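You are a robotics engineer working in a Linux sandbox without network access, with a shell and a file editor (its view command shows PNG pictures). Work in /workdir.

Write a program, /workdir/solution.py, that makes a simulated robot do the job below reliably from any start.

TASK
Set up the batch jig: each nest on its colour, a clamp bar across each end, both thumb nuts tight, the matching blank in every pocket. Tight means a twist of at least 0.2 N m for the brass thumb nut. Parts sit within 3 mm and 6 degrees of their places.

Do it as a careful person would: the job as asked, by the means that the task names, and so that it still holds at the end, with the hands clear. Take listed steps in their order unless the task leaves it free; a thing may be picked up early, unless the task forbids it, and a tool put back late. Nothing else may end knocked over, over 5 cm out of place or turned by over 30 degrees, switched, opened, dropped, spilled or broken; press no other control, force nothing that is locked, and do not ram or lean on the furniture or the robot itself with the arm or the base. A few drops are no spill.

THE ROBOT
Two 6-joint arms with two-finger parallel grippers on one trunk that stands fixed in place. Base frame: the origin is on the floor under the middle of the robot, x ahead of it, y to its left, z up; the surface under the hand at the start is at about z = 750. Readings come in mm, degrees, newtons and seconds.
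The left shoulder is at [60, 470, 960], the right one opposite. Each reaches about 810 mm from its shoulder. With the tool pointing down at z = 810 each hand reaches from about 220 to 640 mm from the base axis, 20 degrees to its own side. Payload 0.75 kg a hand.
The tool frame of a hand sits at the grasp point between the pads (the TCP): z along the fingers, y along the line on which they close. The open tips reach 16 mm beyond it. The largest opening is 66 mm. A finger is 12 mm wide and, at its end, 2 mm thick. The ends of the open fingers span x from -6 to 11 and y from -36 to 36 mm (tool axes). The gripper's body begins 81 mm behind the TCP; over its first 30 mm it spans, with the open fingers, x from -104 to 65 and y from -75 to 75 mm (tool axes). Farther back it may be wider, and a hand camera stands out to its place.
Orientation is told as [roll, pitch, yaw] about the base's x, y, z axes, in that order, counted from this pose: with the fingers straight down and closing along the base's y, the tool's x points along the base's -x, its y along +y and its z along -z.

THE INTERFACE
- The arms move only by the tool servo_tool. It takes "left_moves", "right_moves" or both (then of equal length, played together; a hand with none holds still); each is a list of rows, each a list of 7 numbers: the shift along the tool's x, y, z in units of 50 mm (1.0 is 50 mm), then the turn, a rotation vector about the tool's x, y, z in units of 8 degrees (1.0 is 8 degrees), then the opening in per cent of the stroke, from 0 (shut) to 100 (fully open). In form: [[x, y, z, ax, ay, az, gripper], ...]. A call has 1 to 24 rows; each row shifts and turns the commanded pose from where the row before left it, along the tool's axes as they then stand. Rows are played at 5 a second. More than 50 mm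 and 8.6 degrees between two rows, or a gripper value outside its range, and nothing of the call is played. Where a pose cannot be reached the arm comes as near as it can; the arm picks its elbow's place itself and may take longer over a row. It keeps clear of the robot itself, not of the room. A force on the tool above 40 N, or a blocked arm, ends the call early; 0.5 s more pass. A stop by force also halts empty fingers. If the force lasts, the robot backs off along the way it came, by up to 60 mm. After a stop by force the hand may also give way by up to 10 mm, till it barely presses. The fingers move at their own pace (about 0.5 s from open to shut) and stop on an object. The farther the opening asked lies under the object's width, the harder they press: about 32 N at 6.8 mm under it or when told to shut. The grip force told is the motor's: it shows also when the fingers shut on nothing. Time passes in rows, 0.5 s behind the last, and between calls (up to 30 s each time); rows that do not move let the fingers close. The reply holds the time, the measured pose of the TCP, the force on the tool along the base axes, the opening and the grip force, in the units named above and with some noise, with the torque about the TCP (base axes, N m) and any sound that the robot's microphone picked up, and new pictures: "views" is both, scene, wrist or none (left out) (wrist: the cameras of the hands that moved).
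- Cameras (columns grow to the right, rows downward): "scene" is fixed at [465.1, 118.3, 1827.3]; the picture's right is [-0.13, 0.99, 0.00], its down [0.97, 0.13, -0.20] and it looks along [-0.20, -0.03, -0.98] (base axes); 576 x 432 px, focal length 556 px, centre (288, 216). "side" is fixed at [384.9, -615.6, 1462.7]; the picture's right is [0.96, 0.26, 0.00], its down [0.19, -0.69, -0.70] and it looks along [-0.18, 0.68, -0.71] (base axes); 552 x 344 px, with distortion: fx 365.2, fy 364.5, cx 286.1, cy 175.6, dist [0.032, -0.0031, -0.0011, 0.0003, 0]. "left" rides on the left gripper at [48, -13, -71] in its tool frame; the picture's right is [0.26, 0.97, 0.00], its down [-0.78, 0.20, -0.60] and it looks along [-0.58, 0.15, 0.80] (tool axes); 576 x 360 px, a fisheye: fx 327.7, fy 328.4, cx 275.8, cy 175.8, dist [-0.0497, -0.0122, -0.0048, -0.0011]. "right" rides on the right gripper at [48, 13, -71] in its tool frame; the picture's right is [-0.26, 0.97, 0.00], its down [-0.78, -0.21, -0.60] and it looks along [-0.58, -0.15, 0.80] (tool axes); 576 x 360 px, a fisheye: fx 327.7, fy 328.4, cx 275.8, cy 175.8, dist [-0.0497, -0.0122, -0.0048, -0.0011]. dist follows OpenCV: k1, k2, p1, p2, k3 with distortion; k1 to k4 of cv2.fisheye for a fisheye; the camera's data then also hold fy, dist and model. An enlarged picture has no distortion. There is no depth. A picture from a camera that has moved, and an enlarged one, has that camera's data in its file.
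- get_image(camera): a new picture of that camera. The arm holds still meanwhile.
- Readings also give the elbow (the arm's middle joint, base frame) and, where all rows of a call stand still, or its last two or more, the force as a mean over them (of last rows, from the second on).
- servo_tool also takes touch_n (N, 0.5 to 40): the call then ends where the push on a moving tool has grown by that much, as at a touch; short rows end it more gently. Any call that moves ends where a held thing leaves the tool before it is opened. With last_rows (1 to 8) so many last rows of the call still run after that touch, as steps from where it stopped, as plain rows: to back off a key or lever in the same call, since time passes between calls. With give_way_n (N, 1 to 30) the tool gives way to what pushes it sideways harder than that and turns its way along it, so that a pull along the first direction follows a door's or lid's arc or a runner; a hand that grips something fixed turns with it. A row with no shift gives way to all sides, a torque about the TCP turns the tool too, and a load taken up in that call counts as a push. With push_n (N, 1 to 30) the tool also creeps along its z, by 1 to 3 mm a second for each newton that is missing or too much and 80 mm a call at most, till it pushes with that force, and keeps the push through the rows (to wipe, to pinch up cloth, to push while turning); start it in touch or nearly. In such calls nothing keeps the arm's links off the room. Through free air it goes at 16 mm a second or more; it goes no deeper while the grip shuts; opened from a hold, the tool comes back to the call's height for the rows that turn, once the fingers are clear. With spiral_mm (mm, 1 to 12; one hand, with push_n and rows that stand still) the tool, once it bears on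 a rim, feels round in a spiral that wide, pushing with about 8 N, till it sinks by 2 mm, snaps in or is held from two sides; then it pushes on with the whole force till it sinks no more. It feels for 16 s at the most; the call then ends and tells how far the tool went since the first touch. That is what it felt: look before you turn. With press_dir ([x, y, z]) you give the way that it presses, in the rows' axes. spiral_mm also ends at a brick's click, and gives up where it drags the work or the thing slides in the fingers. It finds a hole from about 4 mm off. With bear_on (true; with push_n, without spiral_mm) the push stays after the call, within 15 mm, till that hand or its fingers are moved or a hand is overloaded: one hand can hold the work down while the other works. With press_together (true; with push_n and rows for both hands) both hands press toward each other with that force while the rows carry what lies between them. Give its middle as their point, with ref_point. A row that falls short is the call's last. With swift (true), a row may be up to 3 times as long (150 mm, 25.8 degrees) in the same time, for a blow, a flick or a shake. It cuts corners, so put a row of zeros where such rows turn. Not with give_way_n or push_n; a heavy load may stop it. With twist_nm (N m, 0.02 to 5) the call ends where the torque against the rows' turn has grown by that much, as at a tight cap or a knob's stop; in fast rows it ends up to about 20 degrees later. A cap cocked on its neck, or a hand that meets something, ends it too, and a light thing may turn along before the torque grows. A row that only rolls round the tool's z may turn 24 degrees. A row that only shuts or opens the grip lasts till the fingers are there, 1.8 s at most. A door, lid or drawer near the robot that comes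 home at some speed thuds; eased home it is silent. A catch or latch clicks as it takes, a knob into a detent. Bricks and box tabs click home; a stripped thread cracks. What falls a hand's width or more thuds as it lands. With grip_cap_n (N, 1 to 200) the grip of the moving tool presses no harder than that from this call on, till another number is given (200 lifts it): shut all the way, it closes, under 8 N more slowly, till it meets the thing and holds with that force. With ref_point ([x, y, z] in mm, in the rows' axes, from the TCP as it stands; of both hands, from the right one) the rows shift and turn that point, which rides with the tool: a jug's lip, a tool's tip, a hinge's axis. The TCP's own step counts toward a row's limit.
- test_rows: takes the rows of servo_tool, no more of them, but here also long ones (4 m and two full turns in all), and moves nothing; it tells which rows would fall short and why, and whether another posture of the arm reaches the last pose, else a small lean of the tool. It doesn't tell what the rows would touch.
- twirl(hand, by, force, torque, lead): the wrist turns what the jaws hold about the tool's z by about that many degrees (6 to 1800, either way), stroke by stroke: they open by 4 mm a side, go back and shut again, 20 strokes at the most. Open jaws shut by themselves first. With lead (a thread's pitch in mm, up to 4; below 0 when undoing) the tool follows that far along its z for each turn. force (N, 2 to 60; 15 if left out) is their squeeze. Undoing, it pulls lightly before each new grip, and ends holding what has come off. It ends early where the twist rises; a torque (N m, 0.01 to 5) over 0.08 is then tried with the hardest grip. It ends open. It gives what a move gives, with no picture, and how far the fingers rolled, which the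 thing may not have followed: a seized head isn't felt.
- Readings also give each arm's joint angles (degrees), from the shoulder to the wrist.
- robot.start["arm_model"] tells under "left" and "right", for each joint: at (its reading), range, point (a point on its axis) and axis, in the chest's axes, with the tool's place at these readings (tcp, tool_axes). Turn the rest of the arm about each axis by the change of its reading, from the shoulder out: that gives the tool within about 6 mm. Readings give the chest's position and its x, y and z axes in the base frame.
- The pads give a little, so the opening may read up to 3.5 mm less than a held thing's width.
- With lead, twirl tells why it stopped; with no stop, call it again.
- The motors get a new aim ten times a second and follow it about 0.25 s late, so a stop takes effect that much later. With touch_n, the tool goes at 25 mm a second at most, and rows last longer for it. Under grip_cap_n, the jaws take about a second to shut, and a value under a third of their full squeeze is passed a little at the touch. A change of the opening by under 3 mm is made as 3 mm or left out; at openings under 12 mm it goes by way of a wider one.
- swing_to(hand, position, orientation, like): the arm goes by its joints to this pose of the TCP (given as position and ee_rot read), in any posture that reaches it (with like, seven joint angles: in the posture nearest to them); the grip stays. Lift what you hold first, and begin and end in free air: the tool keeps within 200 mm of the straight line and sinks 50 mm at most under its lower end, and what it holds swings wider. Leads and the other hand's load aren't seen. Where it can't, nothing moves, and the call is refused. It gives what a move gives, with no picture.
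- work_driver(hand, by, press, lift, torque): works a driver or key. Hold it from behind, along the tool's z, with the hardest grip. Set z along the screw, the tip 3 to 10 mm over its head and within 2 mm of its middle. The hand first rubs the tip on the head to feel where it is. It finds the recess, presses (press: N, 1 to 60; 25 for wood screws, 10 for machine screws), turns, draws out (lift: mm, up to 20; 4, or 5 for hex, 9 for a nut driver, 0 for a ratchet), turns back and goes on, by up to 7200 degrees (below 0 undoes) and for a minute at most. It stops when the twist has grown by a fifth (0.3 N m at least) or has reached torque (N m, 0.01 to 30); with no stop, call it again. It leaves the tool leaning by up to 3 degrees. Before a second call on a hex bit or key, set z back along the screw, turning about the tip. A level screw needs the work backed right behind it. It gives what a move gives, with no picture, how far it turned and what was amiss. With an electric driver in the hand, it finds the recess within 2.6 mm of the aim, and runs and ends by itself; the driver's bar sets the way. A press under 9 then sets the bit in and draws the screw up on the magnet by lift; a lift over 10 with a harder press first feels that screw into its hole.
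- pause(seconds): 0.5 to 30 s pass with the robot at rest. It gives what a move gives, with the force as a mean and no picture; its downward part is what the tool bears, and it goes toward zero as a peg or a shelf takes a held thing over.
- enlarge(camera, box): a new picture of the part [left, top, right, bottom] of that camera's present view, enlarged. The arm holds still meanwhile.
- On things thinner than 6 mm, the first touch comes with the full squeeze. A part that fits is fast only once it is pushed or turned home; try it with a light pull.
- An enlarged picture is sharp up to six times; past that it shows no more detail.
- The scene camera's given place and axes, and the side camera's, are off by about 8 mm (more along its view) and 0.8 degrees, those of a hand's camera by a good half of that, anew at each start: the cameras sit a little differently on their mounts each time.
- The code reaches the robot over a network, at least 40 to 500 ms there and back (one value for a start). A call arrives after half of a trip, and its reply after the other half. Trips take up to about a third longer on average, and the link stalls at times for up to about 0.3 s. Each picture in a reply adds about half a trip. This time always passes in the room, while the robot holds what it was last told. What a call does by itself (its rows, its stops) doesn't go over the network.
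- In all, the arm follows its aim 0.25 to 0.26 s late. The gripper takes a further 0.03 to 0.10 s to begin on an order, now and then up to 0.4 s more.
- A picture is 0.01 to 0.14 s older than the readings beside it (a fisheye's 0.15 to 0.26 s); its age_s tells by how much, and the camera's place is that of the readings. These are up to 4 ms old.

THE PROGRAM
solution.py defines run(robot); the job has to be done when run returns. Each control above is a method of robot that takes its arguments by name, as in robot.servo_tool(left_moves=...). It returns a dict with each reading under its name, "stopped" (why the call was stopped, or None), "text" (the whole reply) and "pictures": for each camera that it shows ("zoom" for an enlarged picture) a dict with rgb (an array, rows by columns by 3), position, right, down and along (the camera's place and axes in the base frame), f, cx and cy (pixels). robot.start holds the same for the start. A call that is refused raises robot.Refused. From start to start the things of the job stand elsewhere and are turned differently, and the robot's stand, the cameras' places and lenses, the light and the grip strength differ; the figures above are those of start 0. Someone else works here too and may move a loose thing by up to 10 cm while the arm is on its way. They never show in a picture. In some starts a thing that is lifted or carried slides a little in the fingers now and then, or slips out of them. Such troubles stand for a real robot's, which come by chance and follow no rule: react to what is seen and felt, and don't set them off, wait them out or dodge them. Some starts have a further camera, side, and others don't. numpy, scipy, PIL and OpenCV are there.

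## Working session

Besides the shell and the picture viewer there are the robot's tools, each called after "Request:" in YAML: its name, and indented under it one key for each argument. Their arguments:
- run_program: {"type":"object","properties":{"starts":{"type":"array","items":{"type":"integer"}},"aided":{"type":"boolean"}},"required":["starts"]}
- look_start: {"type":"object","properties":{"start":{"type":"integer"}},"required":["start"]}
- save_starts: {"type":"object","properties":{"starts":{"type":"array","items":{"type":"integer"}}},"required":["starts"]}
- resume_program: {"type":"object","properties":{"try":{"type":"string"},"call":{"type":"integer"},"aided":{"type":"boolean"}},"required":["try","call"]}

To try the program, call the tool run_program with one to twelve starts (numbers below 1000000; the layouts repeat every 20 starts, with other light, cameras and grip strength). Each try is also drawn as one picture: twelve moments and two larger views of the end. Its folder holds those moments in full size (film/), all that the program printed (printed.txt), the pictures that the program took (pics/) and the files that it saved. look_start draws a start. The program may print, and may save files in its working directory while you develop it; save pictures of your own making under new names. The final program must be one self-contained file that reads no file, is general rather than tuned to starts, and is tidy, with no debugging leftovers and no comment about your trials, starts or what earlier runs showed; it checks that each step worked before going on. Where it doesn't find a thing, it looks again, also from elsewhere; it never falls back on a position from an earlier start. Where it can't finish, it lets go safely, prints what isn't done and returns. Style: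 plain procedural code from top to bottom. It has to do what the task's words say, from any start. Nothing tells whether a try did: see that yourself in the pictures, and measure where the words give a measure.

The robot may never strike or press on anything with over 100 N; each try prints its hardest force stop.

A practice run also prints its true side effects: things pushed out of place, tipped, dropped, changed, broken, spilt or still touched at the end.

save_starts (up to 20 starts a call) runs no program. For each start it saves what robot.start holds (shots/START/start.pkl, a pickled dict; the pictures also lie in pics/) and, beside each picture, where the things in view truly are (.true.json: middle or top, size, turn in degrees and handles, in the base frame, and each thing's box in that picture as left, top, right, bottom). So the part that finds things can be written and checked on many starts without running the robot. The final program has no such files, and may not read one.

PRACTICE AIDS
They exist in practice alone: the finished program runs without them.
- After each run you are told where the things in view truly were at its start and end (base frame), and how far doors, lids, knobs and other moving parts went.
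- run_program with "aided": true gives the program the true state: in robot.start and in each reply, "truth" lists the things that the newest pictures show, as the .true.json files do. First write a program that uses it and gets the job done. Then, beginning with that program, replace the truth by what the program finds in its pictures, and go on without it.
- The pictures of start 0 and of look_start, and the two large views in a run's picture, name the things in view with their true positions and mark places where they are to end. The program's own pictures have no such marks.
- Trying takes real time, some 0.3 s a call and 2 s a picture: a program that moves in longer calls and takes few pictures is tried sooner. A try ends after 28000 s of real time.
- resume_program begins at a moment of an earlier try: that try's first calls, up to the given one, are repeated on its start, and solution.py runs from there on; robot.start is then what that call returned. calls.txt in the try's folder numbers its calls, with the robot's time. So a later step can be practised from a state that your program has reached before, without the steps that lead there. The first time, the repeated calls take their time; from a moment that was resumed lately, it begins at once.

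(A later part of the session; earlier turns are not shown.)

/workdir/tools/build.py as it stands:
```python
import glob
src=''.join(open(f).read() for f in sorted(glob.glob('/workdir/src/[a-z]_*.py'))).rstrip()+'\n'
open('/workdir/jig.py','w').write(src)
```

```bash
cd /workdir; cat src/i_seat.py src/j_job.py
```

```text
# ---------------------------------------------------------------- seating

def sight_jig(world, arm, view):
    seen = find_jig(world, arm, view, 0)
    if seen.share < 0.6:
        seen = max(seen, find_jig(world, arm, view, 20), key=lambda f: f.share)
    if seen.share < 0.45:
        raise Trouble('the jig is not where it was')
    move_jig(world, seen.pose)


def seat_pose(world, arm, view, seat):
    """Where the seat is by this picture. A pocket goes with its nest, which has some play."""
    sight_jig(world, arm, view)
    pose = world.jig.pose @ seat.pose
    if seat.name not in BLANK_FOR.values():
        return pose
    nest = next(s for s in world.seats if 'nest' in s.name and abs(s.pose[1, 3] - seat.pose[1, 3]) < 1)
    drawn = world.jig.pose @ nest.pose
    seen = fit(view, bodies(nest.name, drawn), drawn, (0.6, 0.6, 0.3, 0.1, 0.1, 0.4),
               hand_screens(arm, view) + assembly(world, nest.part), 2)
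    return seen.pose @ inv(drawn) @ pose


def aim(world, arm, seat, like):
    """The tool's pose that has the held part in its seat, by a new picture."""
    view = hand_view(arm)
    measure_hold(arm, view)
    if KINDS[seat.name].height > 10:
        close_view(arm, view, bodies(seat.name, tool_pose(arm) @ arm.hold))
    return nearest_alike(seat.name, seat_pose(world, arm, view, seat), like) @ inv(arm.hold)


def sideways(arm, tool):
    """How far the held part's corners are from lying straight over their places."""
    corners = KINDS[arm.held.name].solids[0].corners
    foot = corners[corners[:, 2] <= corners[:, 2].min()]
    return norm((apply(tool_pose(arm) @ arm.hold, foot) - apply(tool @ arm.hold, foot))[:, :2], axis=1).max()


def line_up(world, arm, seat, like, nudge):
    """Bring the held part to just over its way in; gives the tool's pose in the seat."""
    tolerance = 0.35 if seat.name in BLANK_FOR.values() else 0.8
    tool = aim(world, arm, seat, like) @ nudge
    for attempt in range(5):
        approach(arm, shift(z=seat.entry + (6 if seat.name == 'nut' else 4)) @ tool, 2 * tolerance)
        tool = aim(world, arm, seat, like) @ nudge
        if sideways(arm, tool) < tolerance * (1.3 + 0.25 * attempt):
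            break
    return tool


def look_in_seat(world, arm, seat, part):
    view = hand_view(arm)
    seen = seat_sighting(view, seat, seat_pose(world, arm, view, seat),
                         hand_screens(arm, view) + assembly(world, part))
    if seen.score < 0.4 or not seen.seat:
        raise Trouble('the %s does not sit in its place' % part.name)
    return seen.lie


def feel_for_pocket(arm, tool):
    """Rub a blank that has caught on the rim round till it sinks; gives the tool's new goal."""
    play_rows(arm, [[0.0] * 7] * 3, push_n=4, spiral_mm=3, press_dir=(-tool_pose(arm)[2, :3]).tolist())
    return shift(*(tool_pose(arm) - tool)[:2, 3]) @ tool


def slide_home(arm, seat, tool, rest):
    """Lower the part step by step; tells whether it got down without catching."""
    return (all(lower(arm, shift(z=z) @ tool) < 2 for z in np.arange(seat.entry - 4, rest, -8))
            and lower(arm, shift(z=rest - 1.5) @ tool) < 3.4)


def insert(world, stance, seat):
    """Put the held part in its seat; a nut is started on the tip of its stud."""
    arm, part, rest = stance.arm, stance.arm.held, release_height(world, seat)
    travel(world, arm, raised(arm, stance.joints, HOVER + seat.entry - rest - 6))
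    for x, y in ((0, 0), (0, 0), (0.6, 0), (-0.6, 0), (0, 0.6), (0, -0.6)):
        tool = line_up(world, arm, seat, stance.pose, shift(x, y))
        if part.name == 'nut':
            if lower(arm, shift(z=rest - 3) @ tool) < 1:
                lower(arm, shift(z=rest - 6) @ tool)
            swing(arm, rolled(arm, arm.aim, min(arm.aim[5] * arm.side + 45, 170)))
            break
        if slide_home(arm, seat, tool, rest):
            break
        if part.name in BLANK_FOR.values() and tool_pose(arm)[2, 3] > tool[2, 3] + seat.entry - 3:
            tool = feel_for_pocket(arm, tool)
            if slide_home(arm, seat, tool, rest):
                break
        rise(arm, seat.entry + 8 + tool[2, 3] - tool_pose(arm)[2, 3])
    else:
        raise Trouble('the %s does not go into its place' % part.name)
    let_go(arm, 6)
    look_in_seat(world, arm, seat, part)
    take_seat(world, part, seat)


# ---------------------------------------------------------------- tightening

PITCH = 1.25
TIGHT = 0.3    # N m as read, which includes the friction of the wrist


def rolled(arm, q, roll):
    """The posture with the last joint at this angle, counted in the sense that tightens."""
    return np.r_[q[:5], roll * arm.side]


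def free_rolls(world, stance, nut):
    """The longest stretch through which the hand can roll on the nut."""
    arm, heights = stance.arm, height_map(world, 3, [nut])
    points, runs = hand_points(KINDS['nut'].width + SPARE), [[]]
    for roll in range(-160, 161, 10):
        tool = shift(z=-7) @ tool_pose(arm, rolled(arm, stance.joints, roll))
        if abs(tool[2, 1]) < 0.2 and headroom(heights, apply(tool, points)) > 0:
            runs[-1].append(roll)
        else:
            runs.append([])
    run = max(runs, key=len)
    if len(run) < 4:
        raise Trouble('there is no room to turn the nut')
    return run[0], run[-1]


def take_nut(arm, goal, roll):
    """Open, roll back, come onto the nut again if the hand has strayed, and shut."""
    set_gap(arm, KINDS['nut'].width + SPARE)
    swing(arm, rolled(arm, arm.joints + arm.sag, roll))
    if norm((tool_pose(arm) - tool_pose(arm, goal))[:3, 3] * [1, 1, 0.7]) > 1.8:
        approach(arm, tool_pose(arm, rolled(arm, goal, roll)))
        swing(arm, arm.joints + arm.sag)
    set_gap(arm, 0)
    if not grips(arm, 'nut'):
        raise Trouble('the fingers missed the nut on its stud')


def wrench(arm):
    """Turn on in small steps; gives the hardest twist before the pads slip."""
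    start, twists = arm.aim, [0.0]
    while len(twists) < 9 and max(twists) < TIGHT and grips(arm, 'nut'):
        swing(arm, rolled(arm, start, start[5] * arm.side + 3.5 * len(twists)))
        twists.append(-arm.moment @ tool_pose(arm)[:3, 2])
    return max(twists)


def tighten(world, seat):
    """Run the nut down stroke by stroke, then twist it tight."""
    nut, options = seat.part, part_stances(world, seat.part)
    if not options:
        raise Trouble('no hand reaches the nut on its stud')
    stance = min(options.values(), key=lambda option: option.cost + abs(option.key[1]) / 4)
    arm, (first, last) = stance.arm, free_rolls(world, stance, nut)
    park_arms(world, but=arm)
    set_gap(arm, KINDS['nut'].width + SPARE)
    travel(world, arm, raised(arm, stance.joints, HOVER))
    height = np.clip(look_in_seat(world, arm, seat, nut)[2, 3], 0, seat.entry)
    home = nearest_alike('nut', world.jig.pose @ seat.pose, stance.pose) @ stance.grip
    rows = int(np.ceil((last - first) / 13.4))
    turned, twists = 0.0, [0.0]
    while twists[-1] < TIGHT and sum(twist > 0.8 * TIGHT for twist in twists) < 3:
        if turned > 10 * 360 or len(twists) > 10:
            raise Trouble('the nut does not get tight')
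        goal = posture(arm, shift(z=max(height - PITCH * turned / 360, 0)) @ home, stance.joints)
        take_nut(arm, goal, first)
        stopped = twists[-1] > 0.15 or play_rows(
            arm, [[0, 0, 0, 0, 0, (last - first) / rows / 8, 0]] * rows, twist_nm=0.15)
        turned += arm.joints[5] * arm.side - first
        if stopped:
            take_nut(arm, goal, first)
            twists.append(wrench(arm))
    set_gap(arm, KINDS['nut'].width + SPARE)
    rise(arm, HOVER)
    travel(world, arm, raised(arm, stance.joints, HOVER))
    if look_in_seat(world, arm, seat, nut)[2, 3] > 3:
        raise Trouble('the nut binds before it is down on the bar')
    nut.pose, seat.done = world.jig.pose @ seat.pose, True


# ---------------------------------------------------------------- the job

def work(world):
    """Fill the seats in their order."""
    while not all(seat.done for seat in world.seats):
        waiting = [seat for seat in world.seats if not seat.done]
        waiting = [seat for seat in waiting if seat.stage == waiting[0].stage]
        loose_nuts = [seat for seat in waiting if seat.part]
        if loose_nuts:
            tighten(world, loose_nuts[0])
            continue
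        step = plan(world, waiting)
        world.moves += 1
        if world.moves > 70:
            raise Trouble('the parts do not get to their places')
        if not pick(world, step.part, step.move.start):
            continue
        if step.seat:
            insert(world, step.move.end, step.seat)
        else:
            put_down(world, step.move.end)


def inspect(world):
    """Look the filled jig over from above; a blank that does not show has to be found again."""
    spot = world.jig.pose[:3, 3]
    arm = min(world.arms, key=lambda arm: norm(shoulder(arm.side) - spot))
    doubted = [seat for seat in world.seats if seat.name in BLANK_FOR.values()]
    park_arms(world, but=arm)
    set_gap(arm, 70)
    for q in viewing_postures(world, arm, spot, 3):
        travel(world, arm, q, 45)
        view = hand_view(arm)
        sight_jig(world, arm, view)
        seen = [seat_sighting(view, seat, seat.part.pose, hand_screens(arm, view) + assembly(world, seat.part))
                for seat in doubted]
        doubted = [seat for seat, f in zip(doubted, seen) if f.score < 0.4 or not f.seat]
        if not doubted:
            return
    for seat in doubted:
        seat.part.seat, seat.part, seat.done = None, None, False
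    raise Trouble('the %s has left its pocket' % doubted[0].name)


def clear_hands(world):
    """Lift the hands away from whatever they were at, and note what has slipped from them."""
    for arm in world.arms:
        command(arm, world.robot.pause, seconds=0.5)
        low = tool_pose(arm)[2, 3] < TABLE + 90
        if arm.held and not grips(arm, arm.held.name):
            arm.held.pose, arm.held = tool_pose(arm) @ arm.hold, None
        elif low and not arm.held and arm.gap < 30:
            set_gap(arm, arm.gap + 8)
        if low:
            rise(arm, HOVER)


def empty_hands(world):
    for arm in world.arms:
        if arm.held:
            set_aside(world, arm)


def finish(world):
    setbacks, fresh = [], bool(world.jig)
    while setbacks.count(sum(seat.done for seat in world.seats)) < 8 and len(setbacks) < 25:
        try:
            if not fresh:
                clear_hands(world)
                survey(world)
            empty_hands(world)
            work(world)
            inspect(world)
            break
        except Trouble as reason:
            print('Looking again:', reason)
            setbacks.append(sum(seat.done for seat in world.seats))
            world.doubt, fresh = min(0.3 * setbacks.count(setbacks[-1]), 1.5), False
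    for step in (clear_hands, empty_hands, park_arms):
        try:
            step(world)
        except Trouble as reason:
            print('While clearing up:', reason)
    undone = [seat.name for seat in world.seats if not seat.done]
    print('Not done: ' + ', '.join(undone) if undone else 'The jig is set up.')


def run(robot):
    world = Record(robot=robot, arms=[make_arm(robot, 'left', -1), make_arm(robot, 'right', 1)],
                   jig=None, parts=[], seats=make_seats(), bounds=None, handled=set(), moves=0, doubt=0,
                   dice=np.random.default_rng(0))
    finish(world)
```

```bash
cd /workdir; ls runs | tail -30; cat tools/wrap.py; cat tools/dv.py; cat dev/e18.py; cat tools/ed.py
```

```text
023_start7
024_start7
025_start11
025_start12
025_start4
025_start7
026_start0
026_start1
026_start10
026_start2
026_start3
026_start4
026_start6
026_start7
026_start8
026_start9
027_start14
028_start14
029_start11
029_start12
029_start13
029_start14
029_start15
029_start16
029_start17
029_start18
029_start19
029_start5
030_start13
030_start18
"""Development wrapper: runs jig.py with logging."""
import sys, os, pickle, time, traceback, types, copy, json
import numpy as np, cv2
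np.set_printoptions(precision=2, suppress=True, linewidth=200)
SRC = open('/workdir/jig.py').read()
J = types.ModuleType('jig'); sys.modules['jig'] = J
exec(compile(SRC, 'jig.py', 'exec'), J.__dict__)
NAMES={'jig plate':'jig','red nest':'red nest','green nest':'green nest','blue nest':'blue nest','clamp bar':'bar','brass thumb nut':'nut','brass seal':'seal','copper hexagon':'hexagon','aluminium cube':'cube'}
S = types.SimpleNamespace(n=0, last=None, world=None, truth=[], depth=0, calls=[], quiet=0)
OUT = open('log.txt', 'w')
def log(*a, show=False):
    t = '%4d %6.1f %s%s' % (S.n, S.last.get('clock', 0), '  ' * S.depth, ' '.join(str(x) for x in a))
    OUT.write(t + '\n'); OUT.flush()
    if show: print(t)
class Proxy:
    def __init__(s, robot): s._r = robot; s.start = robot.start; s.Refused = robot.Refused
    def __getattr__(s, name):
        f = getattr(s._r, name)
        def call(**k):
            t0 = time.time()
            try: r = f(**k)
            except s.Refused as e:
                log('REFUSED', name, {a: np.round(b, 1).tolist() if isinstance(b, list) else b for a, b in k.items()}, str(e)[:200]); raise
            S.n += 1; S.last = dict(S.last, **r); r['real'] = time.time() - t0
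            if r.get('pictures') and 'truth' in r: S.truth = r['truth']
            S.calls.append((S.n, name, k, {a: b for a, b in r.items() if a != 'pictures'}))
            if r.get('stopped'): log('STOPPED', name, r['stopped'][:160])
            for line in r.get('text', '').split('\n'):
                if 'sound' in line.lower() or 'heard' in line.lower(): log('SOUND', line[:200])
            return r
        return call
def snapshot(world):
    robots = world.robot; world.robot = None
    for a in world.arms: a.robot = None
    data = pickle.dumps(world)
    world.robot = robots
    for a in world.arms: a.robot = robots
    return data
def true_near(name, pose):
    c = [t for t in S.truth if NAMES.get(t['name']) == name]
    if not c: return ''
    t = min(c, key=lambda t: np.hypot(*(np.array(t['centre'][:2]) - pose[:2, 3])))
    return 'true %s z%s yaw %s tilt %s' % (t['centre'][:2], t['foot_top_z'][0], t['yaw'], t['tilt'])
def P(pose): return '%s h%.1f t%.1f' % (pose[:3, 3].round(1), J.heading(pose), J.tilt(pose))
def hook(name, before=None, after=None):
    if not hasattr(J, name): return
    f = getattr(J, name)
    def g(*a, **k):
        n0, t0 = S.n, time.process_time()
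        if before:
            m = before(*a, **k)
            if m: log(name, m)
        S.depth += 1
        try: r = f(*a, **k)
        except J.Trouble as e:
            if not getattr(e, 'told', 0): e.told = 1; log('TROUBLE in', name, ':', e)
            raise
        finally: S.depth -= 1
        if after:
            m = after(r, *a, **k)
            if m: log(name, '->', m, '(%d calls %.1fs)' % (S.n - n0, time.process_time() - t0) if S.n - n0 > 8 or time.process_time() - t0 > 1.5 else '')
        return r
    setattr(J, name, g)
os.makedirs('views', exist_ok=True); os.makedirs('ck', exist_ok=True)
def save_view(r, arm=None, *a, **k):
    if S.world is None: return
    if isinstance(arm, Proxy): arm = None
    pic = S.last['pictures']; pic = dict(pic[list(pic)[0]] if len(pic) == 1 or not hasattr(arm, 'name') else pic[arm.name])
    if not hasattr(arm, 'name'): pic = dict(rgb=np.clip(r.rgb, 0, 255).astype(np.uint8), scene=dict(vars(r), rgb=None))
    pic['rgb'] = cv2.imencode('.png', pic['rgb'])[1]
    pickle.dump(dict(pic=pic, arm=getattr(arm, 'name', None), world=snapshot(S.world), truth=S.truth, pose=r.pose), open('views/%04d.pkl' % S.n, 'wb'))
def checkpoint(world, *a, **k):
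    S.world = world
    open('ck/%04d.pkl' % S.n, 'wb').write(snapshot(world))
    return ' '
def lean_of(st): return '%s%s q %s' % (st.key, ' cant' if abs(st.take - st.grip).max() > .01 else '', st.joints.round())
def install():
    hook('hand_view', after=save_view); hook('close_view', after=save_view); hook('scene_view', after=save_view)
    hook('survey', checkpoint, lambda r, w: 'jig %s %s\n' % (P(w.jig.pose), true_near('jig', w.jig.pose)) + '\n'.join('      %s %s' % (p.name, P(p.pose)) for p in w.parts if not p.seat))
    hook('calibrate', after=lambda r, w, a: '%s off %s base %s mount %s' % (a.name, a.offsets, a.base, J.to_six(np.linalg.inv(a.drawn_mount) @ a.mount)))
    hook('adjust_arm', after=lambda r, *a: str(r))
    hook('look_closer', after=lambda r, w, s, *a: '%s %s' % (s, ['%s %.2f %s' % (f.name, f.score, f.pose[:2, 3].round()) for f in r if f.score > .5]))
    hook('plan', checkpoint, lambda r, *a: '%s %s cost %.2f | %s' % (r.part.name, 'SEAT %s' % r.seat.pose[:2, 3] if r.seat else 'STAGE %s' % P(r.move.end.pose), r.cost, lean_of(r.move.end)))
    hook('pick', lambda w, p, st: '%s %s %s' % (p.name, P(st.pose), lean_of(st)), lambda r, w, p, st: '%s gap %.1f' % (r, st.arm.gap))
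    hook('locate', after=lambda r, w, a, p, *x: '%s %s %s' % (r, P(p.pose), true_near(p.name, p.pose)))
    hook('approach', after=lambda r, a, pose, *x, **k: 'miss %s' % J.to_six(np.linalg.inv(pose) @ J.tool_pose(a)))
    def lo(a, pose): S.xy = J.tool_pose(a)[:2, 3]
    hook('lower', lo, lambda r, a, pose: 'short %.2f drift %s F %s' % (r, J.tool_pose(a)[:2, 3] - S.xy, S.last[a.name + '_wrist_force']))
    def mh(a, v, *x): S.hold = a.hold
    hook('measure_hold', mh, lambda r, a, v, *x: 'change %s share %.2f gap %.1f %s' % (J.to_six(np.linalg.inv(S.hold) @ a.hold), r or S.fit.share, a.gap, true_near(a.held.name, J.tool_pose(a) @ a.hold)))
    J.print = lambda *a: log('PRINT', *a)
    f0 = J.fit
    def fit(*a, **k):
        S.fit = f0(*a, **k); return S.fit
    J.fit = fit
    hook('find_jig', after=lambda r, w, a, v, reach, *x: 'reach %s share %.2f n %d moved %s' % (reach, r.share, r.count, J.to_six(np.linalg.inv(w.jig.pose) @ r.pose)) if a.calibrated else '')
    hook('sideways', after=lambda r, a, tool: '%.2f %s' % (r, J.to_six(np.linalg.inv(tool @ a.hold) @ J.tool_pose(a) @ a.hold)))
    hook('seat_sighting', after=lambda r, v, seat, pose, *x: '%s score %.2f share %.2f lie %s %s %s' % (seat.name, r.score, r.share, J.to_six(r.lie), 'IN' if r.seat else 'OUT', true_near(seat.name, pose)))
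    hook('insert', lambda *a: ' ', lambda r, *a: 'done'); hook('put_down', lambda *a: ' ', lambda r, *a: 'done')
    hook('tighten', checkpoint, lambda r, *a: 'done'); hook('travel'); hook('inspect', checkpoint); hook('set_aside', lambda *a: ' ')
    hook('free_rolls', after=lambda r, w, st, n: '%s %s' % (r, lean_of(st)))
    def st(a): return 'q5 %.0f M %.2f at %s gap %.1f F %s' % (a.joints[5], -a.moment @ J.tool_pose(a)[:3, 2], J.tool_pose(a)[:3, 3].round(1), a.gap, S.last[a.name + '_wrist_force'])
    hook('take_nut', after=lambda r, a, goal, roll: st(a) + ' off %s' % (J.tool_pose(a) - J.tool_pose(a, goal))[:3, 3])
    hook('play_rows', after=lambda r, a, rows, **k: st(a) + ' ' + str(k) + ' ' + S.last['text'][:0] if k else '')
    hook('feel_for_pocket', after=lambda r, a, tool: 'moved %s' % (r - tool)[:3, 3])
    hook('wrench', after=lambda r, a: '%.2f' % r)
    hook('swing', after=lambda r, a, q: st(a) if sys._getframe(2).f_code.co_name in ('wrench', 'insert') else '')
def run(robot):
    open('jig_copy.txt', 'w').write(SRC)
    S.last = robot.start; S.truth = robot.start.get('truth', []); install(); t0 = time.time(); p = Proxy(robot)
    try:
        if robot.start['clock'] > 1:
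            path = open('/workdir/resume.txt').read().strip(); S.n = int(os.path.basename(path)[:4])
            w = pickle.load(open(path, 'rb')); w.robot = p; S.world = w
            for a in w.arms: a.robot = p
            J.resume(w) if hasattr(J, 'resume') else J.finish(w) if hasattr(J, 'finish') else J.work(w)
        else: J.run(p)
    except Exception:
        log(traceback.format_exc()[-1500:]); print('CRASH', traceback.format_exc()[-150:])
    finally:
        w = S.world
        log('END done %s/16 real %.0fs cpu %.0fs' % (sum(s.done for s in w.seats) if w else 0, time.time() - t0, time.process_time()), show=True)
        pickle.dump(S.calls, open('calls.pkl', 'wb'))
import sys,glob,pickle,json,time; sys.path.insert(0,'/workdir'); sys.path.insert(0,'/workdir/tools')
exec(open('/workdir/tools/build.py').read())
import jig as J
from jig import *
from PIL import Image
np.set_printoptions(precision=2,suppress=True,linewidth=200)
NAMES={'jig plate':'jig','red nest':'red nest','green nest':'green nest','blue nest':'blue nest','clamp bar':'bar','brass thumb nut':'nut','brass seal':'seal','copper hexagon':'hexagon','aluminium cube':'cube'}
def true_things(L):
    return [(NAMES[t['name']],shift(*t['centre'][:2],t['foot_top_z'][0])@turn('z',t['yaw'])) for t in L if t['name'] in NAMES]
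def stitched(o):
    d=o['scene']['pictures']['scene']; big=dict(d); H,W=d['rgb'].shape[:2]
    rgb=cv2.resize(d['rgb'],None,fx=3,fy=3,interpolation=cv2.INTER_CUBIC)
    for t in o['tiles']:
        k=3*d['f']/t['f']
        A=np.array([[k,0,3*d['cx']-.5-k*(t['cx']-.5)],[0,k,3*d['cy']-.5-k*(t['cy']-.5)]])
        cv2.warpAffine(t['rgb'],A,(3*W,3*H),rgb,borderMode=cv2.BORDER_TRANSPARENT)
    big.update(rgb=rgb,f=3*d['f'],cx=3*d['cx'],cy=3*d['cy']); big.pop('fy',None)
    return make_view(big)
def load_survey(s):
    o=pickle.load(open(glob.glob(f'/workdir/runs/02[01]_start{s}/survey.pkl')[0],'rb'))
    return o,stitched(o),true_things(o['scene']['truth'])
def draw(view,items,scale=2,screens=(),box=None):
    im=cv2.resize(np.clip(view.rgb,0,255).astype(np.uint8),None,fx=scale,fy=scale,interpolation=cv2.INTER_CUBIC)
    for model,col in items:
        P,*_=visible_edges(view,model,list(screens))
        for u in (project(view,P)+.5)*scale-.5: cv2.circle(im,(int(u[0]*16),int(u[1]*16)),12,col,-1,cv2.LINE_AA,4)
    if box is not None: im=im[int(box[1]*scale):int(box[3]*scale),int(box[0]*scale):int(box[2]*scale)]
    return im
def sheet(ims,cols,out='/workdir/view/a.png'):
    h=max(i.shape[0] for i in ims); w=max(i.shape[1] for i in ims); M=np.zeros((h*((len(ims)+cols-1)//cols),w*cols,3),np.uint8)
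    for k,i in enumerate(ims): M[h*(k//cols):h*(k//cols)+i.shape[0],w*(k%cols):w*(k%cols)+i.shape[1]]=i
    Image.fromarray(M).save(out)
def label(im,t):
    im=np.ascontiguousarray(im); cv2.putText(im,t,(3,12),0,.42,(0,0,0),3); cv2.putText(im,t,(3,12),0,.42,(255,255,0),1); return im
def rundir(run):
    import os
    return f'/workdir/runs/{run}' if os.path.isdir(f'/workdir/runs/{run}') else glob.glob(f'/workdir/runs/{run}*')[0]
def load_view(run,n):
    d=pickle.load(open(rundir(run)+'/views/%04d.pkl'%n,'rb'))
    pic=dict(d['pic']); pic['rgb']=cv2.imdecode(pic['rgb'],1); w=pickle.loads(d['world'])
    if 'scene' in pic: v=Record(**dict(pic['scene'],rgb=pic['rgb'].astype(np.float32)))
    else: v=make_view(pic,d['pose'])
    arm=next((a for a in w.arms if a.name==d['arm']),None)
    return v,w,arm,d['truth']
def views_of(run): return sorted(int(f[-8:-4]) for f in glob.glob(rundir(run)+'/views/*.pkl'))
def boxof(v,model,m=25):
    u=project(v,outline_points(model)); lo=np.maximum(u.min(0)-m,0); hi=np.minimum(u.max(0)+m,v.rgb.shape[1::-1]); return [*lo,*hi]
import sys; sys.path.insert(0,'/workdir/tools')
import wrap; from wrap import J, log, S, true_near
import numpy as np
from jig import *
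ins0=J.insert; cnt=[0]
def tz(arm,pose):
    arm.robot.get_image(camera=arm.name); return true_near('seal',pose)
def insert(world,stance,seat):
    if seat.name!='seal': return ins0(world,stance,seat)
    arm,part=stance.arm,stance.arm.held; mode=cnt[0]%3; cnt[0]+=1
    J.travel(world,arm,raised(arm,stance.joints,HOVER+4))
    tool=J.line_up(world,arm,seat,stance.pose,shift()); home=tool@arm.hold
    for z in (6,2,-1.5): r=J.lower(arm,shift(z=z)@tool); log('z',z,tz(arm,home))
    if tool_pose(arm)[2,3]>tool[2,3]+6:
        tool=J.feel_for_pocket(arm,tool); log('spiral',tz(arm,home)); J.lower(arm,shift(z=-1.5)@tool); log(tz(arm,home))
    log('MODE',mode)
    if mode==0:
        for z in (-5,-9,-13,-17,-21): J.lower(arm,shift(z=z)@tool); log('press',z,tz(arm,home))
        J.lower(arm,tool)
    if mode==1:
        J.lower(arm,shift(z=-4)@tool)
        for a in (10,-10,20,-20,0):
            J.lower(arm,shift(z=-4)@home@turn('z',a)@inv(arm.hold)); log('twist',a,tz(arm,home))
        J.lower(arm,tool)
    part.pose,arm.held=tool_pose(arm)@arm.hold,None
    J.set_gap(arm,arm.gap+7); log('opened',tz(arm,home)); J.rise(arm,HOVER); log('risen',tz(arm,home))
    if mode==2:
        J.set_gap(arm,0); top=shift(z=12)@tool
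        J.approach(arm,shift(z=8)@top)
        for z in (2,-2,-6,-10,-14,-18,-22): J.lower(arm,shift(z=z)@top); log('top press',z,tz(arm,home))
        J.rise(arm,HOVER); log('risen',tz(arm,home))
    J.take_seat(world,part,seat)
J.insert=insert
def work0(world,w=J.work):
    for s in world.seats:
        if s.name not in('red nest','seal'): s.done=True
    w(world)
J.work=work0; J.inspect=lambda w:None
run=wrap.run
def sub(f,a,b,n=1):
    f='/workdir/src/'+f if '/' not in f else f
    s=open(f).read(); assert s.count(a)>=1,(f,a)
    if n==1: assert s.count(a)==1,(f,a,s.count(a))
    open(f,'w').write(s.replace(a,b))
def between(f,a,b,new):
    """replace from the line starting with a up to (not including) b"""
    f='/workdir/src/'+f if '/' not in f else f
    s=open(f).read(); i=s.index(a); j=s.index(b,i+1) if b else len(s)
    open(f,'w').write(s[:i]+new+s[j:])
```

```bash
cd /workdir; for s in 5 11 12 13 14 15 16 17 18 19; do echo "== $s"; grep -E "TROUBLE|PRINT|END|STOPPED" runs/029_start$s/log.txt | cut -c1-150 | head -24; done
```

```text
== 5
 597  807.4     STOPPED servo_tool stopped in row 6 (right hand): the torque grew by the amount asked; the commanded pose is now the measured one
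 627  849.0     STOPPED servo_tool stopped in row 7 (right hand): the torque grew by the amount asked; the commanded pose is now the measured one
 647  875.1     STOPPED servo_tool stopped in row 5 (right hand): the torque grew by the amount asked; the commanded pose is now the measured one
 667  901.8     STOPPED servo_tool stopped in row 6 (right hand): the torque grew by the amount asked; the commanded pose is now the measured one
 690  931.4     STOPPED servo_tool stopped in row 6 (right hand): the torque grew by the amount asked; the commanded pose is now the measured one
 708  954.7     STOPPED servo_tool stopped in row 5 (right hand): the torque grew by the amount asked; the commanded pose is now the measured one
 729  981.7     STOPPED servo_tool stopped in row 5 (right hand): the torque grew by the amount asked; the commanded pose is now the measured one
 747 1005.0     STOPPED servo_tool stopped in row 6 (right hand): the torque grew by the amount asked; the commanded pose is now the measured one
 771 1036.3     STOPPED servo_tool stopped in row 7 (right hand): the torque grew by the amount asked; the commanded pose is now the measured one
 816 1089.9   TROUBLE in tighten : the nut does not get tight
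 816 1089.9 PRINT Looking again: the nut does not get tight
 848 1131.8     STOPPED servo_tool stopped in row 5 (right hand): the torque grew by the amount asked; the commanded pose is now the measured one
 863 1152.5     STOPPED servo_tool stopped in row 6 (right hand): the torque grew by the amount asked; the commanded pose is now the measured one
 884 1179.5     STOPPED servo_tool stopped in row 5 (right hand): the torque grew by the amount asked; the commanded pose is now the measured one
 902 1202.8     STOPPED servo_tool stopped in row 5 (right hand): the torque grew by the amount asked; the commanded pose is now the measured one
 917 1222.5     STOPPED servo_tool stopped in row 5 (right hand): the torque grew by the amount asked; the commanded pose is now the measured one
 935 1246.3     STOPPED servo_tool stopped in row 5 (right hand): the torque grew by the amount asked; the commanded pose is now the measured one
 953 1270.0     STOPPED servo_tool stopped in row 5 (right hand): the torque grew by the amount asked; the commanded pose is now the measured one
 974 1296.7     STOPPED servo_tool stopped in row 5 (right hand): the torque grew by the amount asked; the commanded pose is now the measured one
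 992 1319.4     STOPPED servo_tool stopped in row 5 (right hand): the torque grew by the amount asked; the commanded pose is now the measured one
1026 1363.4     STOPPED servo_tool stopped in row 5 (right hand): the torque grew by the amount asked; the commanded pose is now the measured one
1040 1380.0   TROUBLE in tighten : the nut does not get tight
1040 1380.0 PRINT Looking again: the nut does not get tight
1068 1417.4     STOPPED servo_tool stopped in row 6 (right hand): the torque grew by the amount asked; the commanded pose is now the measured one
== 11
 111  148.2     TROUBLE in locate : the red nest is not where it was
 111  148.2 PRINT Looking again: the red nest is not where it was
 381  522.1     STOPPED servo_tool stopped in row 13 (right hand): the torque grew by the amount asked; the commanded pose is now the measured one
 479  695.3     STOPPED servo_tool stopped in row 18 (left hand): the torque grew by the amount asked; the commanded pose is now the measured one
 845 1083.3       STOPPED servo_tool stopped in row 3 (right hand): it sank and bears again, or is held from two sides; the commanded pose is now the 
 866 1111.0       STOPPED servo_tool stopped in row 3 (right hand): it sank and bears again, or is held from two sides; the commanded pose is now the 
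 907 1156.3       STOPPED servo_tool stopped in row 3 (right hand): it sank and bears again, or is held from two sides; the commanded pose is now the 
 948 1200.4       STOPPED servo_tool stopped in row 3 (right hand): it sank and bears again, or is held from two sides; the commanded pose is now the 
1024 1291.8       STOPPED servo_tool stopped in row 3 (right hand): it sank and bears again, or is held from two sides; the commanded pose is now the 
1028 1295.8   TROUBLE in insert : the seal does not go into its place
1028 1295.8 PRINT Looking again: the seal does not go into its place
1300 1579.5       STOPPED servo_tool stopped in row 3 (right hand): it sank and bears again, or is held from two sides; the commanded pose is now the 
1304 1583.5   TROUBLE in insert : the seal does not go into its place
1304 1583.5 PRINT Looking again: the seal does not go into its place
1322 1602.0         STOPPED swing_to stopped (right hand): the held thing left the tool; the commanded pose is now the measured one
1322 1602.0         TROUBLE in swing : the right arm was stopped: stopped (right hand): the held thing left the tool; the commanded pose is now the me
1322 1602.0 PRINT Looking again: the right arm was stopped: stopped (right hand): the held thing left the tool; the commanded pose is now the measured
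1614 1914.3       STOPPED servo_tool stopped in row 3 (left hand): it sank and bears again, or is held from two sides; the commanded pose is now the m
1679 1971.9   TROUBLE in insert : the seal does not go into its place
1679 1971.9 PRINT Looking again: the seal does not go into its place
1728 2029.8       STOPPED servo_tool stopped in row 3 (left hand): it sank and bears again, or is held from two sides; the commanded pose is now the m
1769 2071.3       STOPPED servo_tool stopped in row 3 (left hand): it sank and bears again, or is held from two sides; the commanded pose is now the m
1790 2097.0       STOPPED swing_to stopped (right hand): the held thing left the tool; the commanded pose is now the measured one
1790 2097.0       TROUBLE in swing : the right arm was stopped: stopped (right hand): the held thing left the tool; the commanded pose is now the meas
== 12
  22   27.1           TROUBLE in swing : a move was refused: it found no way there; nothing moved
  22   27.1 PRINT Looking again: a move was refused: it found no way there; nothing moved
  43   52.4           TROUBLE in swing : a move was refused: it found no way there; nothing moved
  43   52.4 PRINT Looking again: a move was refused: it found no way there; nothing moved
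  64   76.9           TROUBLE in swing : a move was refused: it found no way there; nothing moved
  64   76.9 PRINT Looking again: a move was refused: it found no way there; nothing moved
  85  102.1           TROUBLE in swing : a move was refused: it found no way there; nothing moved
  85  102.1 PRINT Looking again: a move was refused: it found no way there; nothing moved
 106  127.5           TROUBLE in swing : a move was refused: it found no way there; nothing moved
 106  127.5 PRINT Looking again: a move was refused: it found no way there; nothing moved
 127  153.4           TROUBLE in swing : a move was refused: it found no way there; nothing moved
 127  153.4 PRINT Looking again: a move was refused: it found no way there; nothing moved
 148  179.6           TROUBLE in swing : a move was refused: it found no way there; nothing moved
 148  179.6 PRINT Looking again: a move was refused: it found no way there; nothing moved
 170  206.4           TROUBLE in swing : a move was refused: it found no way there; nothing moved
 170  206.4 PRINT Looking again: a move was refused: it found no way there; nothing moved
 173  210.8 PRINT Not done: red nest, green nest, blue nest, bar, bar, nut, nut, seal, seal, seal, hexagon, hexagon, hexagon, cube, cube, cube
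 173  210.8 END done 0/16 real 287s cpu 62s
== 13
 379  447.5     STOPPED servo_tool stopped in row 13 (left hand): the torque grew by the amount asked; the commanded pose is now the measured one
 486  610.7     STOPPED servo_tool stopped in row 19 (left hand): the torque grew by the amount asked; the commanded pose is now the measured one
 618  729.5       STOPPED servo_tool stopped in row 3 (right hand): it sank and bears again, or is held from two sides; the commanded pose is now the 
 713  815.9       STOPPED servo_tool stopped in row 3 (left hand): it sank and bears again, or is held from two sides; the commanded pose is now the m
 817  898.2       STOPPED servo_tool stopped in row 3 (left hand): it sank and bears again, or is held from two sides; the commanded pose is now the m
 821  901.4   TROUBLE in insert : the seal does not go into its place
 821  901.4 PRINT Looking again: the seal does not go into its place
1029 1084.2       STOPPED servo_tool stopped in row 3 (left hand): it sank and bears again, or is held from two sides; the commanded pose is now the m
1033 1087.5   TROUBLE in insert : the seal does not go into its place
1033 1087.5 PRINT Looking again: the seal does not go into its place
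1281 1275.7   TROUBLE in insert : the seal does not go into its place
1281 1275.7 PRINT Looking again: the seal does not go into its place
1363 1354.5       STOPPED servo_tool stopped in row 3 (left hand): it sank and bears again, or is held from two sides; the commanded pose is now the m
1609 1581.8       STOPPED servo_tool stopped in row 3 (left hand): it sank and bears again, or is held from two sides; the commanded pose is now the m
1657 1645.1       STOPPED servo_tool stopped in row 3 (left hand): it sank and bears again, or is held from two sides; the commanded pose is now the m
1661 1648.4   TROUBLE in insert : the seal does not go into its place
1661 1648.4 PRINT Looking again: the seal does not go into its place
1848 1809.5   TROUBLE in insert : the seal does not go into its place
1848 1809.5 PRINT Looking again: the seal does not go into its place
1992 1969.3       STOPPED servo_tool stopped in row 3 (left hand): it sank and bears again, or is held from two sides; the commanded pose is now the m
2008 1995.0       STOPPED servo_tool stopped in row 3 (left hand): it sank and bears again, or is held from two sides; the commanded pose is now the m
2045 2031.0       STOPPED servo_tool stopped in row 3 (left hand): it sank and bears again, or is held from two sides; the commanded pose is now the m
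2049 2034.2   TROUBLE in insert : the seal does not go into its place
2049 2034.2 PRINT Looking again: the seal does not go into its place
== 14
  23   39.0             TROUBLE in swing : a move was refused: it found no way there; nothing moved
  23   39.0 PRINT Looking again: a move was refused: it found no way there; nothing moved
  45   76.4             TROUBLE in swing : a move was refused: it found no way there; nothing moved
  45   76.4 PRINT Looking again: a move was refused: it found no way there; nothing moved
  67  113.5             TROUBLE in swing : a move was refused: it found no way there; nothing moved
  67  113.5 PRINT Looking again: a move was refused: it found no way there; nothing moved
  89  150.9             TROUBLE in swing : a move was refused: it found no way there; nothing moved
  89  150.9 PRINT Looking again: a move was refused: it found no way there; nothing moved
 111  188.5             TROUBLE in swing : a move was refused: it found no way there; nothing moved
 111  188.5 PRINT Looking again: a move was refused: it found no way there; nothing moved
 133  226.6             TROUBLE in swing : a move was refused: it found no way there; nothing moved
 133  226.6 PRINT Looking again: a move was refused: it found no way there; nothing moved
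 155  264.9             TROUBLE in swing : a move was refused: it found no way there; nothing moved
 155  264.9 PRINT Looking again: a move was refused: it found no way there; nothing moved
 177  303.1             TROUBLE in swing : a move was refused: it found no way there; nothing moved
 177  303.1 PRINT Looking again: a move was refused: it found no way there; nothing moved
 180  309.0 PRINT Not done: red nest, green nest, blue nest, bar, bar, nut, nut, seal, seal, seal, hexagon, hexagon, hexagon, cube, cube, cube
 180  309.0 END done 0/16 real 352s cpu 65s
== 15
 357  425.7     STOPPED servo_tool stopped in row 18 (left hand): the torque grew by the amount asked; the commanded pose is now the measured one
 472  599.0     STOPPED servo_tool stopped in row 18 (left hand): the torque grew by the amount asked; the commanded pose is now the measured one
 484  613.5   TROUBLE in tighten : the nut binds before it is down on the bar
 484  613.5 PRINT Looking again: the nut binds before it is down on the bar
 513  639.4     STOPPED servo_tool stopped in row 3 (left hand): the torque grew by the amount asked; the commanded pose is now the measured one
 597  713.0   TROUBLE in insert : the hexagon does not sit in its place
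 597  713.0 PRINT Looking again: the hexagon does not sit in its place
 641  761.3       STOPPED servo_tool stopped in row 3 (left hand): it sank and bears again, or is held from two sides; the commanded pose is now the m
 673  792.9       STOPPED servo_tool stopped in row 3 (left hand): it sank and bears again, or is held from two sides; the commanded pose is now the m
 698  820.4       STOPPED servo_tool stopped in row 3 (left hand): it sank and bears again, or is held from two sides; the commanded pose is now the m
 726  856.0       STOPPED servo_tool stopped in row 3 (left hand): it sank and bears again, or is held from two sides; the commanded pose is now the m
 747  887.2       STOPPED servo_tool stopped in row 3 (left hand): it sank and bears again, or is held from two sides; the commanded pose is now the m
 770  912.0       STOPPED servo_tool stopped in row 3 (left hand): it sank and bears again, or is held from two sides; the commanded pose is now the m
 774  915.3   TROUBLE in insert : the seal does not go into its place
 774  915.3 PRINT Looking again: the seal does not go into its place
 923 1028.6   TROUBLE in insert : the seal does not go into its place
 923 1028.6 PRINT Looking again: the seal does not go into its place
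1072 1153.9       STOPPED servo_tool stopped in row 3 (left hand): it sank and bears again, or is held from two sides; the commanded pose is now the m
1134 1199.0   TROUBLE in insert : the seal does not go into its place
1134 1199.0 PRINT Looking again: the seal does not go into its place
1310 1339.8   TROUBLE in insert : the seal does not go into its place
1310 1339.8 PRINT Looking again: the seal does not go into its place
1603 1592.8       STOPPED servo_tool stopped in row 3 (left hand): it sank and bears again, or is held from two sides; the commanded pose is now the m
1631 1621.3       STOPPED servo_tool stopped in row 3 (left hand): it sank and bears again, or is held from two sides; the commanded pose is now the m
== 16
 210  215.3   TROUBLE in insert : the green nest does not go into its place
 210  215.3 PRINT Looking again: the green nest does not go into its place
 364  373.5   TROUBLE in plan : no bar can be found and brought to its place
 364  373.5 PRINT Looking again: no bar can be found and brought to its place
 387  400.1   TROUBLE in plan : no bar can be found and brought to its place
 387  400.1 PRINT Looking again: no bar can be found and brought to its place
 407  424.8   TROUBLE in plan : no bar can be found and brought to its place
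 407  424.8 PRINT Looking again: no bar can be found and brought to its place
 427  449.7   TROUBLE in plan : no bar can be found and brought to its place
 427  449.7 PRINT Looking again: no bar can be found and brought to its place
 447  474.6   TROUBLE in plan : no bar can be found and brought to its place
 447  474.6 PRINT Looking again: no bar can be found and brought to its place
 467  499.4   TROUBLE in plan : no bar can be found and brought to its place
 467  499.4 PRINT Looking again: no bar can be found and brought to its place
 487  524.5   TROUBLE in plan : no bar can be found and brought to its place
 487  524.5 PRINT Looking again: no bar can be found and brought to its place
 507  549.1   TROUBLE in plan : no bar can be found and brought to its place
 507  549.1 PRINT Looking again: no bar can be found and brought to its place
 510  557.0 PRINT Not done: bar, nut, nut, seal, seal, seal, hexagon, hexagon, hexagon, cube, cube, cube
 510  557.0 END done 4/16 real 746s cpu 101s
== 17
 175  212.1   TROUBLE in insert : the red nest does not go into its place
 175  212.1 PRINT Looking again: the red nest does not go into its place
 459  590.4     STOPPED servo_tool stopped in row 18 (left hand): the torque grew by the amount asked; the commanded pose is now the measured one
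 477  613.4   TROUBLE in tighten : the nut binds before it is down on the bar
 477  613.4 PRINT Looking again: the nut binds before it is down on the bar
 506  651.0     STOPPED servo_tool stopped in row 3 (left hand): the torque grew by the amount asked; the commanded pose is now the measured one
 598  817.4     STOPPED servo_tool stopped in row 19 (right hand): the torque grew by the amount asked; the commanded pose is now the measured one
 783 1002.6   TROUBLE in insert : the cube does not sit in its place
 783 1002.6 PRINT Looking again: the cube does not sit in its place
 863 1090.7       STOPPED servo_tool stopped in row 3 (right hand): it sank and bears again, or is held from two sides; the commanded pose is now the 
 949 1204.6       STOPPED servo_tool stopped in row 3 (right hand): it sank and bears again, or is held from two sides; the commanded pose is now the 
 956 1211.0   TROUBLE in insert : the seal does not sit in its place
 956 1211.0 PRINT Looking again: the seal does not sit in its place
1026 1300.7       STOPPED servo_tool stopped in row 3 (right hand): it sank and bears again, or is held from two sides; the commanded pose is now the 
1033 1307.4   TROUBLE in insert : the hexagon does not sit in its place
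1033 1307.4 PRINT Looking again: the hexagon does not sit in its place
1079 1367.8       STOPPED servo_tool stopped in row 3 (right hand): it sank and bears again, or is held from two sides; the commanded pose is now the 
1133 1429.5       STOPPED servo_tool stopped in row 3 (right hand): it sank and bears again, or is held from two sides; the commanded pose is now the 
1149 1443.7     TROUBLE in approach : the right arm cannot get there
1149 1443.7 PRINT Looking again: the right arm cannot get there
1237 1538.4       STOPPED servo_tool stopped in row 3 (right hand): it sank and bears again, or is held from two sides; the commanded pose is now the 
1253 1561.8       STOPPED servo_tool stopped in row 3 (right hand): it sank and bears again, or is held from two sides; the commanded pose is now the 
1308 1630.8       STOPPED servo_tool stopped in row 3 (right hand): it sank and bears again, or is held from two sides; the commanded pose is now the 
1324 1660.6       STOPPED servo_tool stopped in row 3 (right hand): it sank and bears again, or is held from two sides; the commanded pose is now the 
== 18
 347  447.9     STOPPED servo_tool stopped in row 18 (left hand): the torque grew by the amount asked; the commanded pose is now the measured one
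 454  632.0     STOPPED servo_tool stopped in row 18 (left hand): the torque grew by the amount asked; the commanded pose is now the measured one
 724  868.7   TROUBLE in insert : the seal does not sit in its place
 724  868.7 PRINT Looking again: the seal does not sit in its place
 914 1035.2   TROUBLE in insert : the seal does not go into its place
 914 1035.2 PRINT Looking again: the seal does not go into its place
1179 1295.7     TROUBLE in locate : the seal is not where it was
1179 1295.7 PRINT Looking again: the seal is not where it was
1308 1420.3       STOPPED servo_tool stopped in row 3 (left hand): it sank and bears again, or is held from two sides; the commanded pose is now the m
1354 1458.5   TROUBLE in insert : the seal does not go into its place
1354 1458.5 PRINT Looking again: the seal does not go into its place
1576 1657.8   TROUBLE in insert : the seal does not go into its place
1576 1657.8 PRINT Looking again: the seal does not go into its place
1705 1801.5       STOPPED servo_tool stopped in row 3 (left hand): it sank and bears again, or is held from two sides; the commanded pose is now the m
2020 2153.7       STOPPED servo_tool stopped in row 3 (left hand): it sank and bears again, or is held from two sides; the commanded pose is now the m
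2024 2157.3   TROUBLE in insert : the seal does not go into its place
2024 2157.3 PRINT Looking again: the seal does not go into its place
2177 2323.2       STOPPED servo_tool stopped in row 3 (left hand): it sank and bears again, or is held from two sides; the commanded pose is now the m
2200 2342.0   TROUBLE in insert : the seal does not go into its place
2200 2342.0 PRINT Looking again: the seal does not go into its place
2370 2488.8   TROUBLE in insert : the seal does not go into its place
2370 2488.8 PRINT Looking again: the seal does not go into its place
2536 2644.5       STOPPED servo_tool stopped in row 3 (left hand): it sank and bears again, or is held from two sides; the commanded pose is now the m
2540 2648.2   TROUBLE in insert : the seal does not go into its place
== 19
 181  226.6     TROUBLE in locate : the bar is not where it was
 181  226.6 PRINT Looking again: the bar is not where it was
 360  486.7     STOPPED servo_tool stopped in row 18 (right hand): the torque grew by the amount asked; the commanded pose is now the measured one
 464  660.8     STOPPED servo_tool stopped in row 19 (left hand): the torque grew by the amount asked; the commanded pose is now the measured one
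 876 1081.2   TROUBLE in insert : the seal does not sit in its place
 876 1081.2 PRINT Looking again: the seal does not sit in its place
 940 1158.5       STOPPED servo_tool stopped in row 3 (left hand): it sank and bears again, or is held from two sides; the commanded pose is now the m
 972 1194.7       STOPPED servo_tool stopped in row 3 (left hand): it sank and bears again, or is held from two sides; the commanded pose is now the m
1117 1352.5       STOPPED servo_tool stopped in row 3 (right hand): it sank and bears again, or is held from two sides; the commanded pose is now the 
1239 1467.0       STOPPED servo_tool stopped in row 3 (right hand): it sank and bears again, or is held from two sides; the commanded pose is now the 
1278 1501.0   TROUBLE in insert : the seal does not go into its place
1278 1501.0 PRINT Looking again: the seal does not go into its place
1372 1594.8       STOPPED servo_tool stopped in row 3 (right hand): it sank and bears again, or is held from two sides; the commanded pose is now the 
1427 1665.4       STOPPED servo_tool stopped in row 3 (right hand): it sank and bears again, or is held from two sides; the commanded pose is now the 
1443 1684.3 PRINT The jig is set up.
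1443 1684.3 END done 16/16 real 2542s cpu 96s
```

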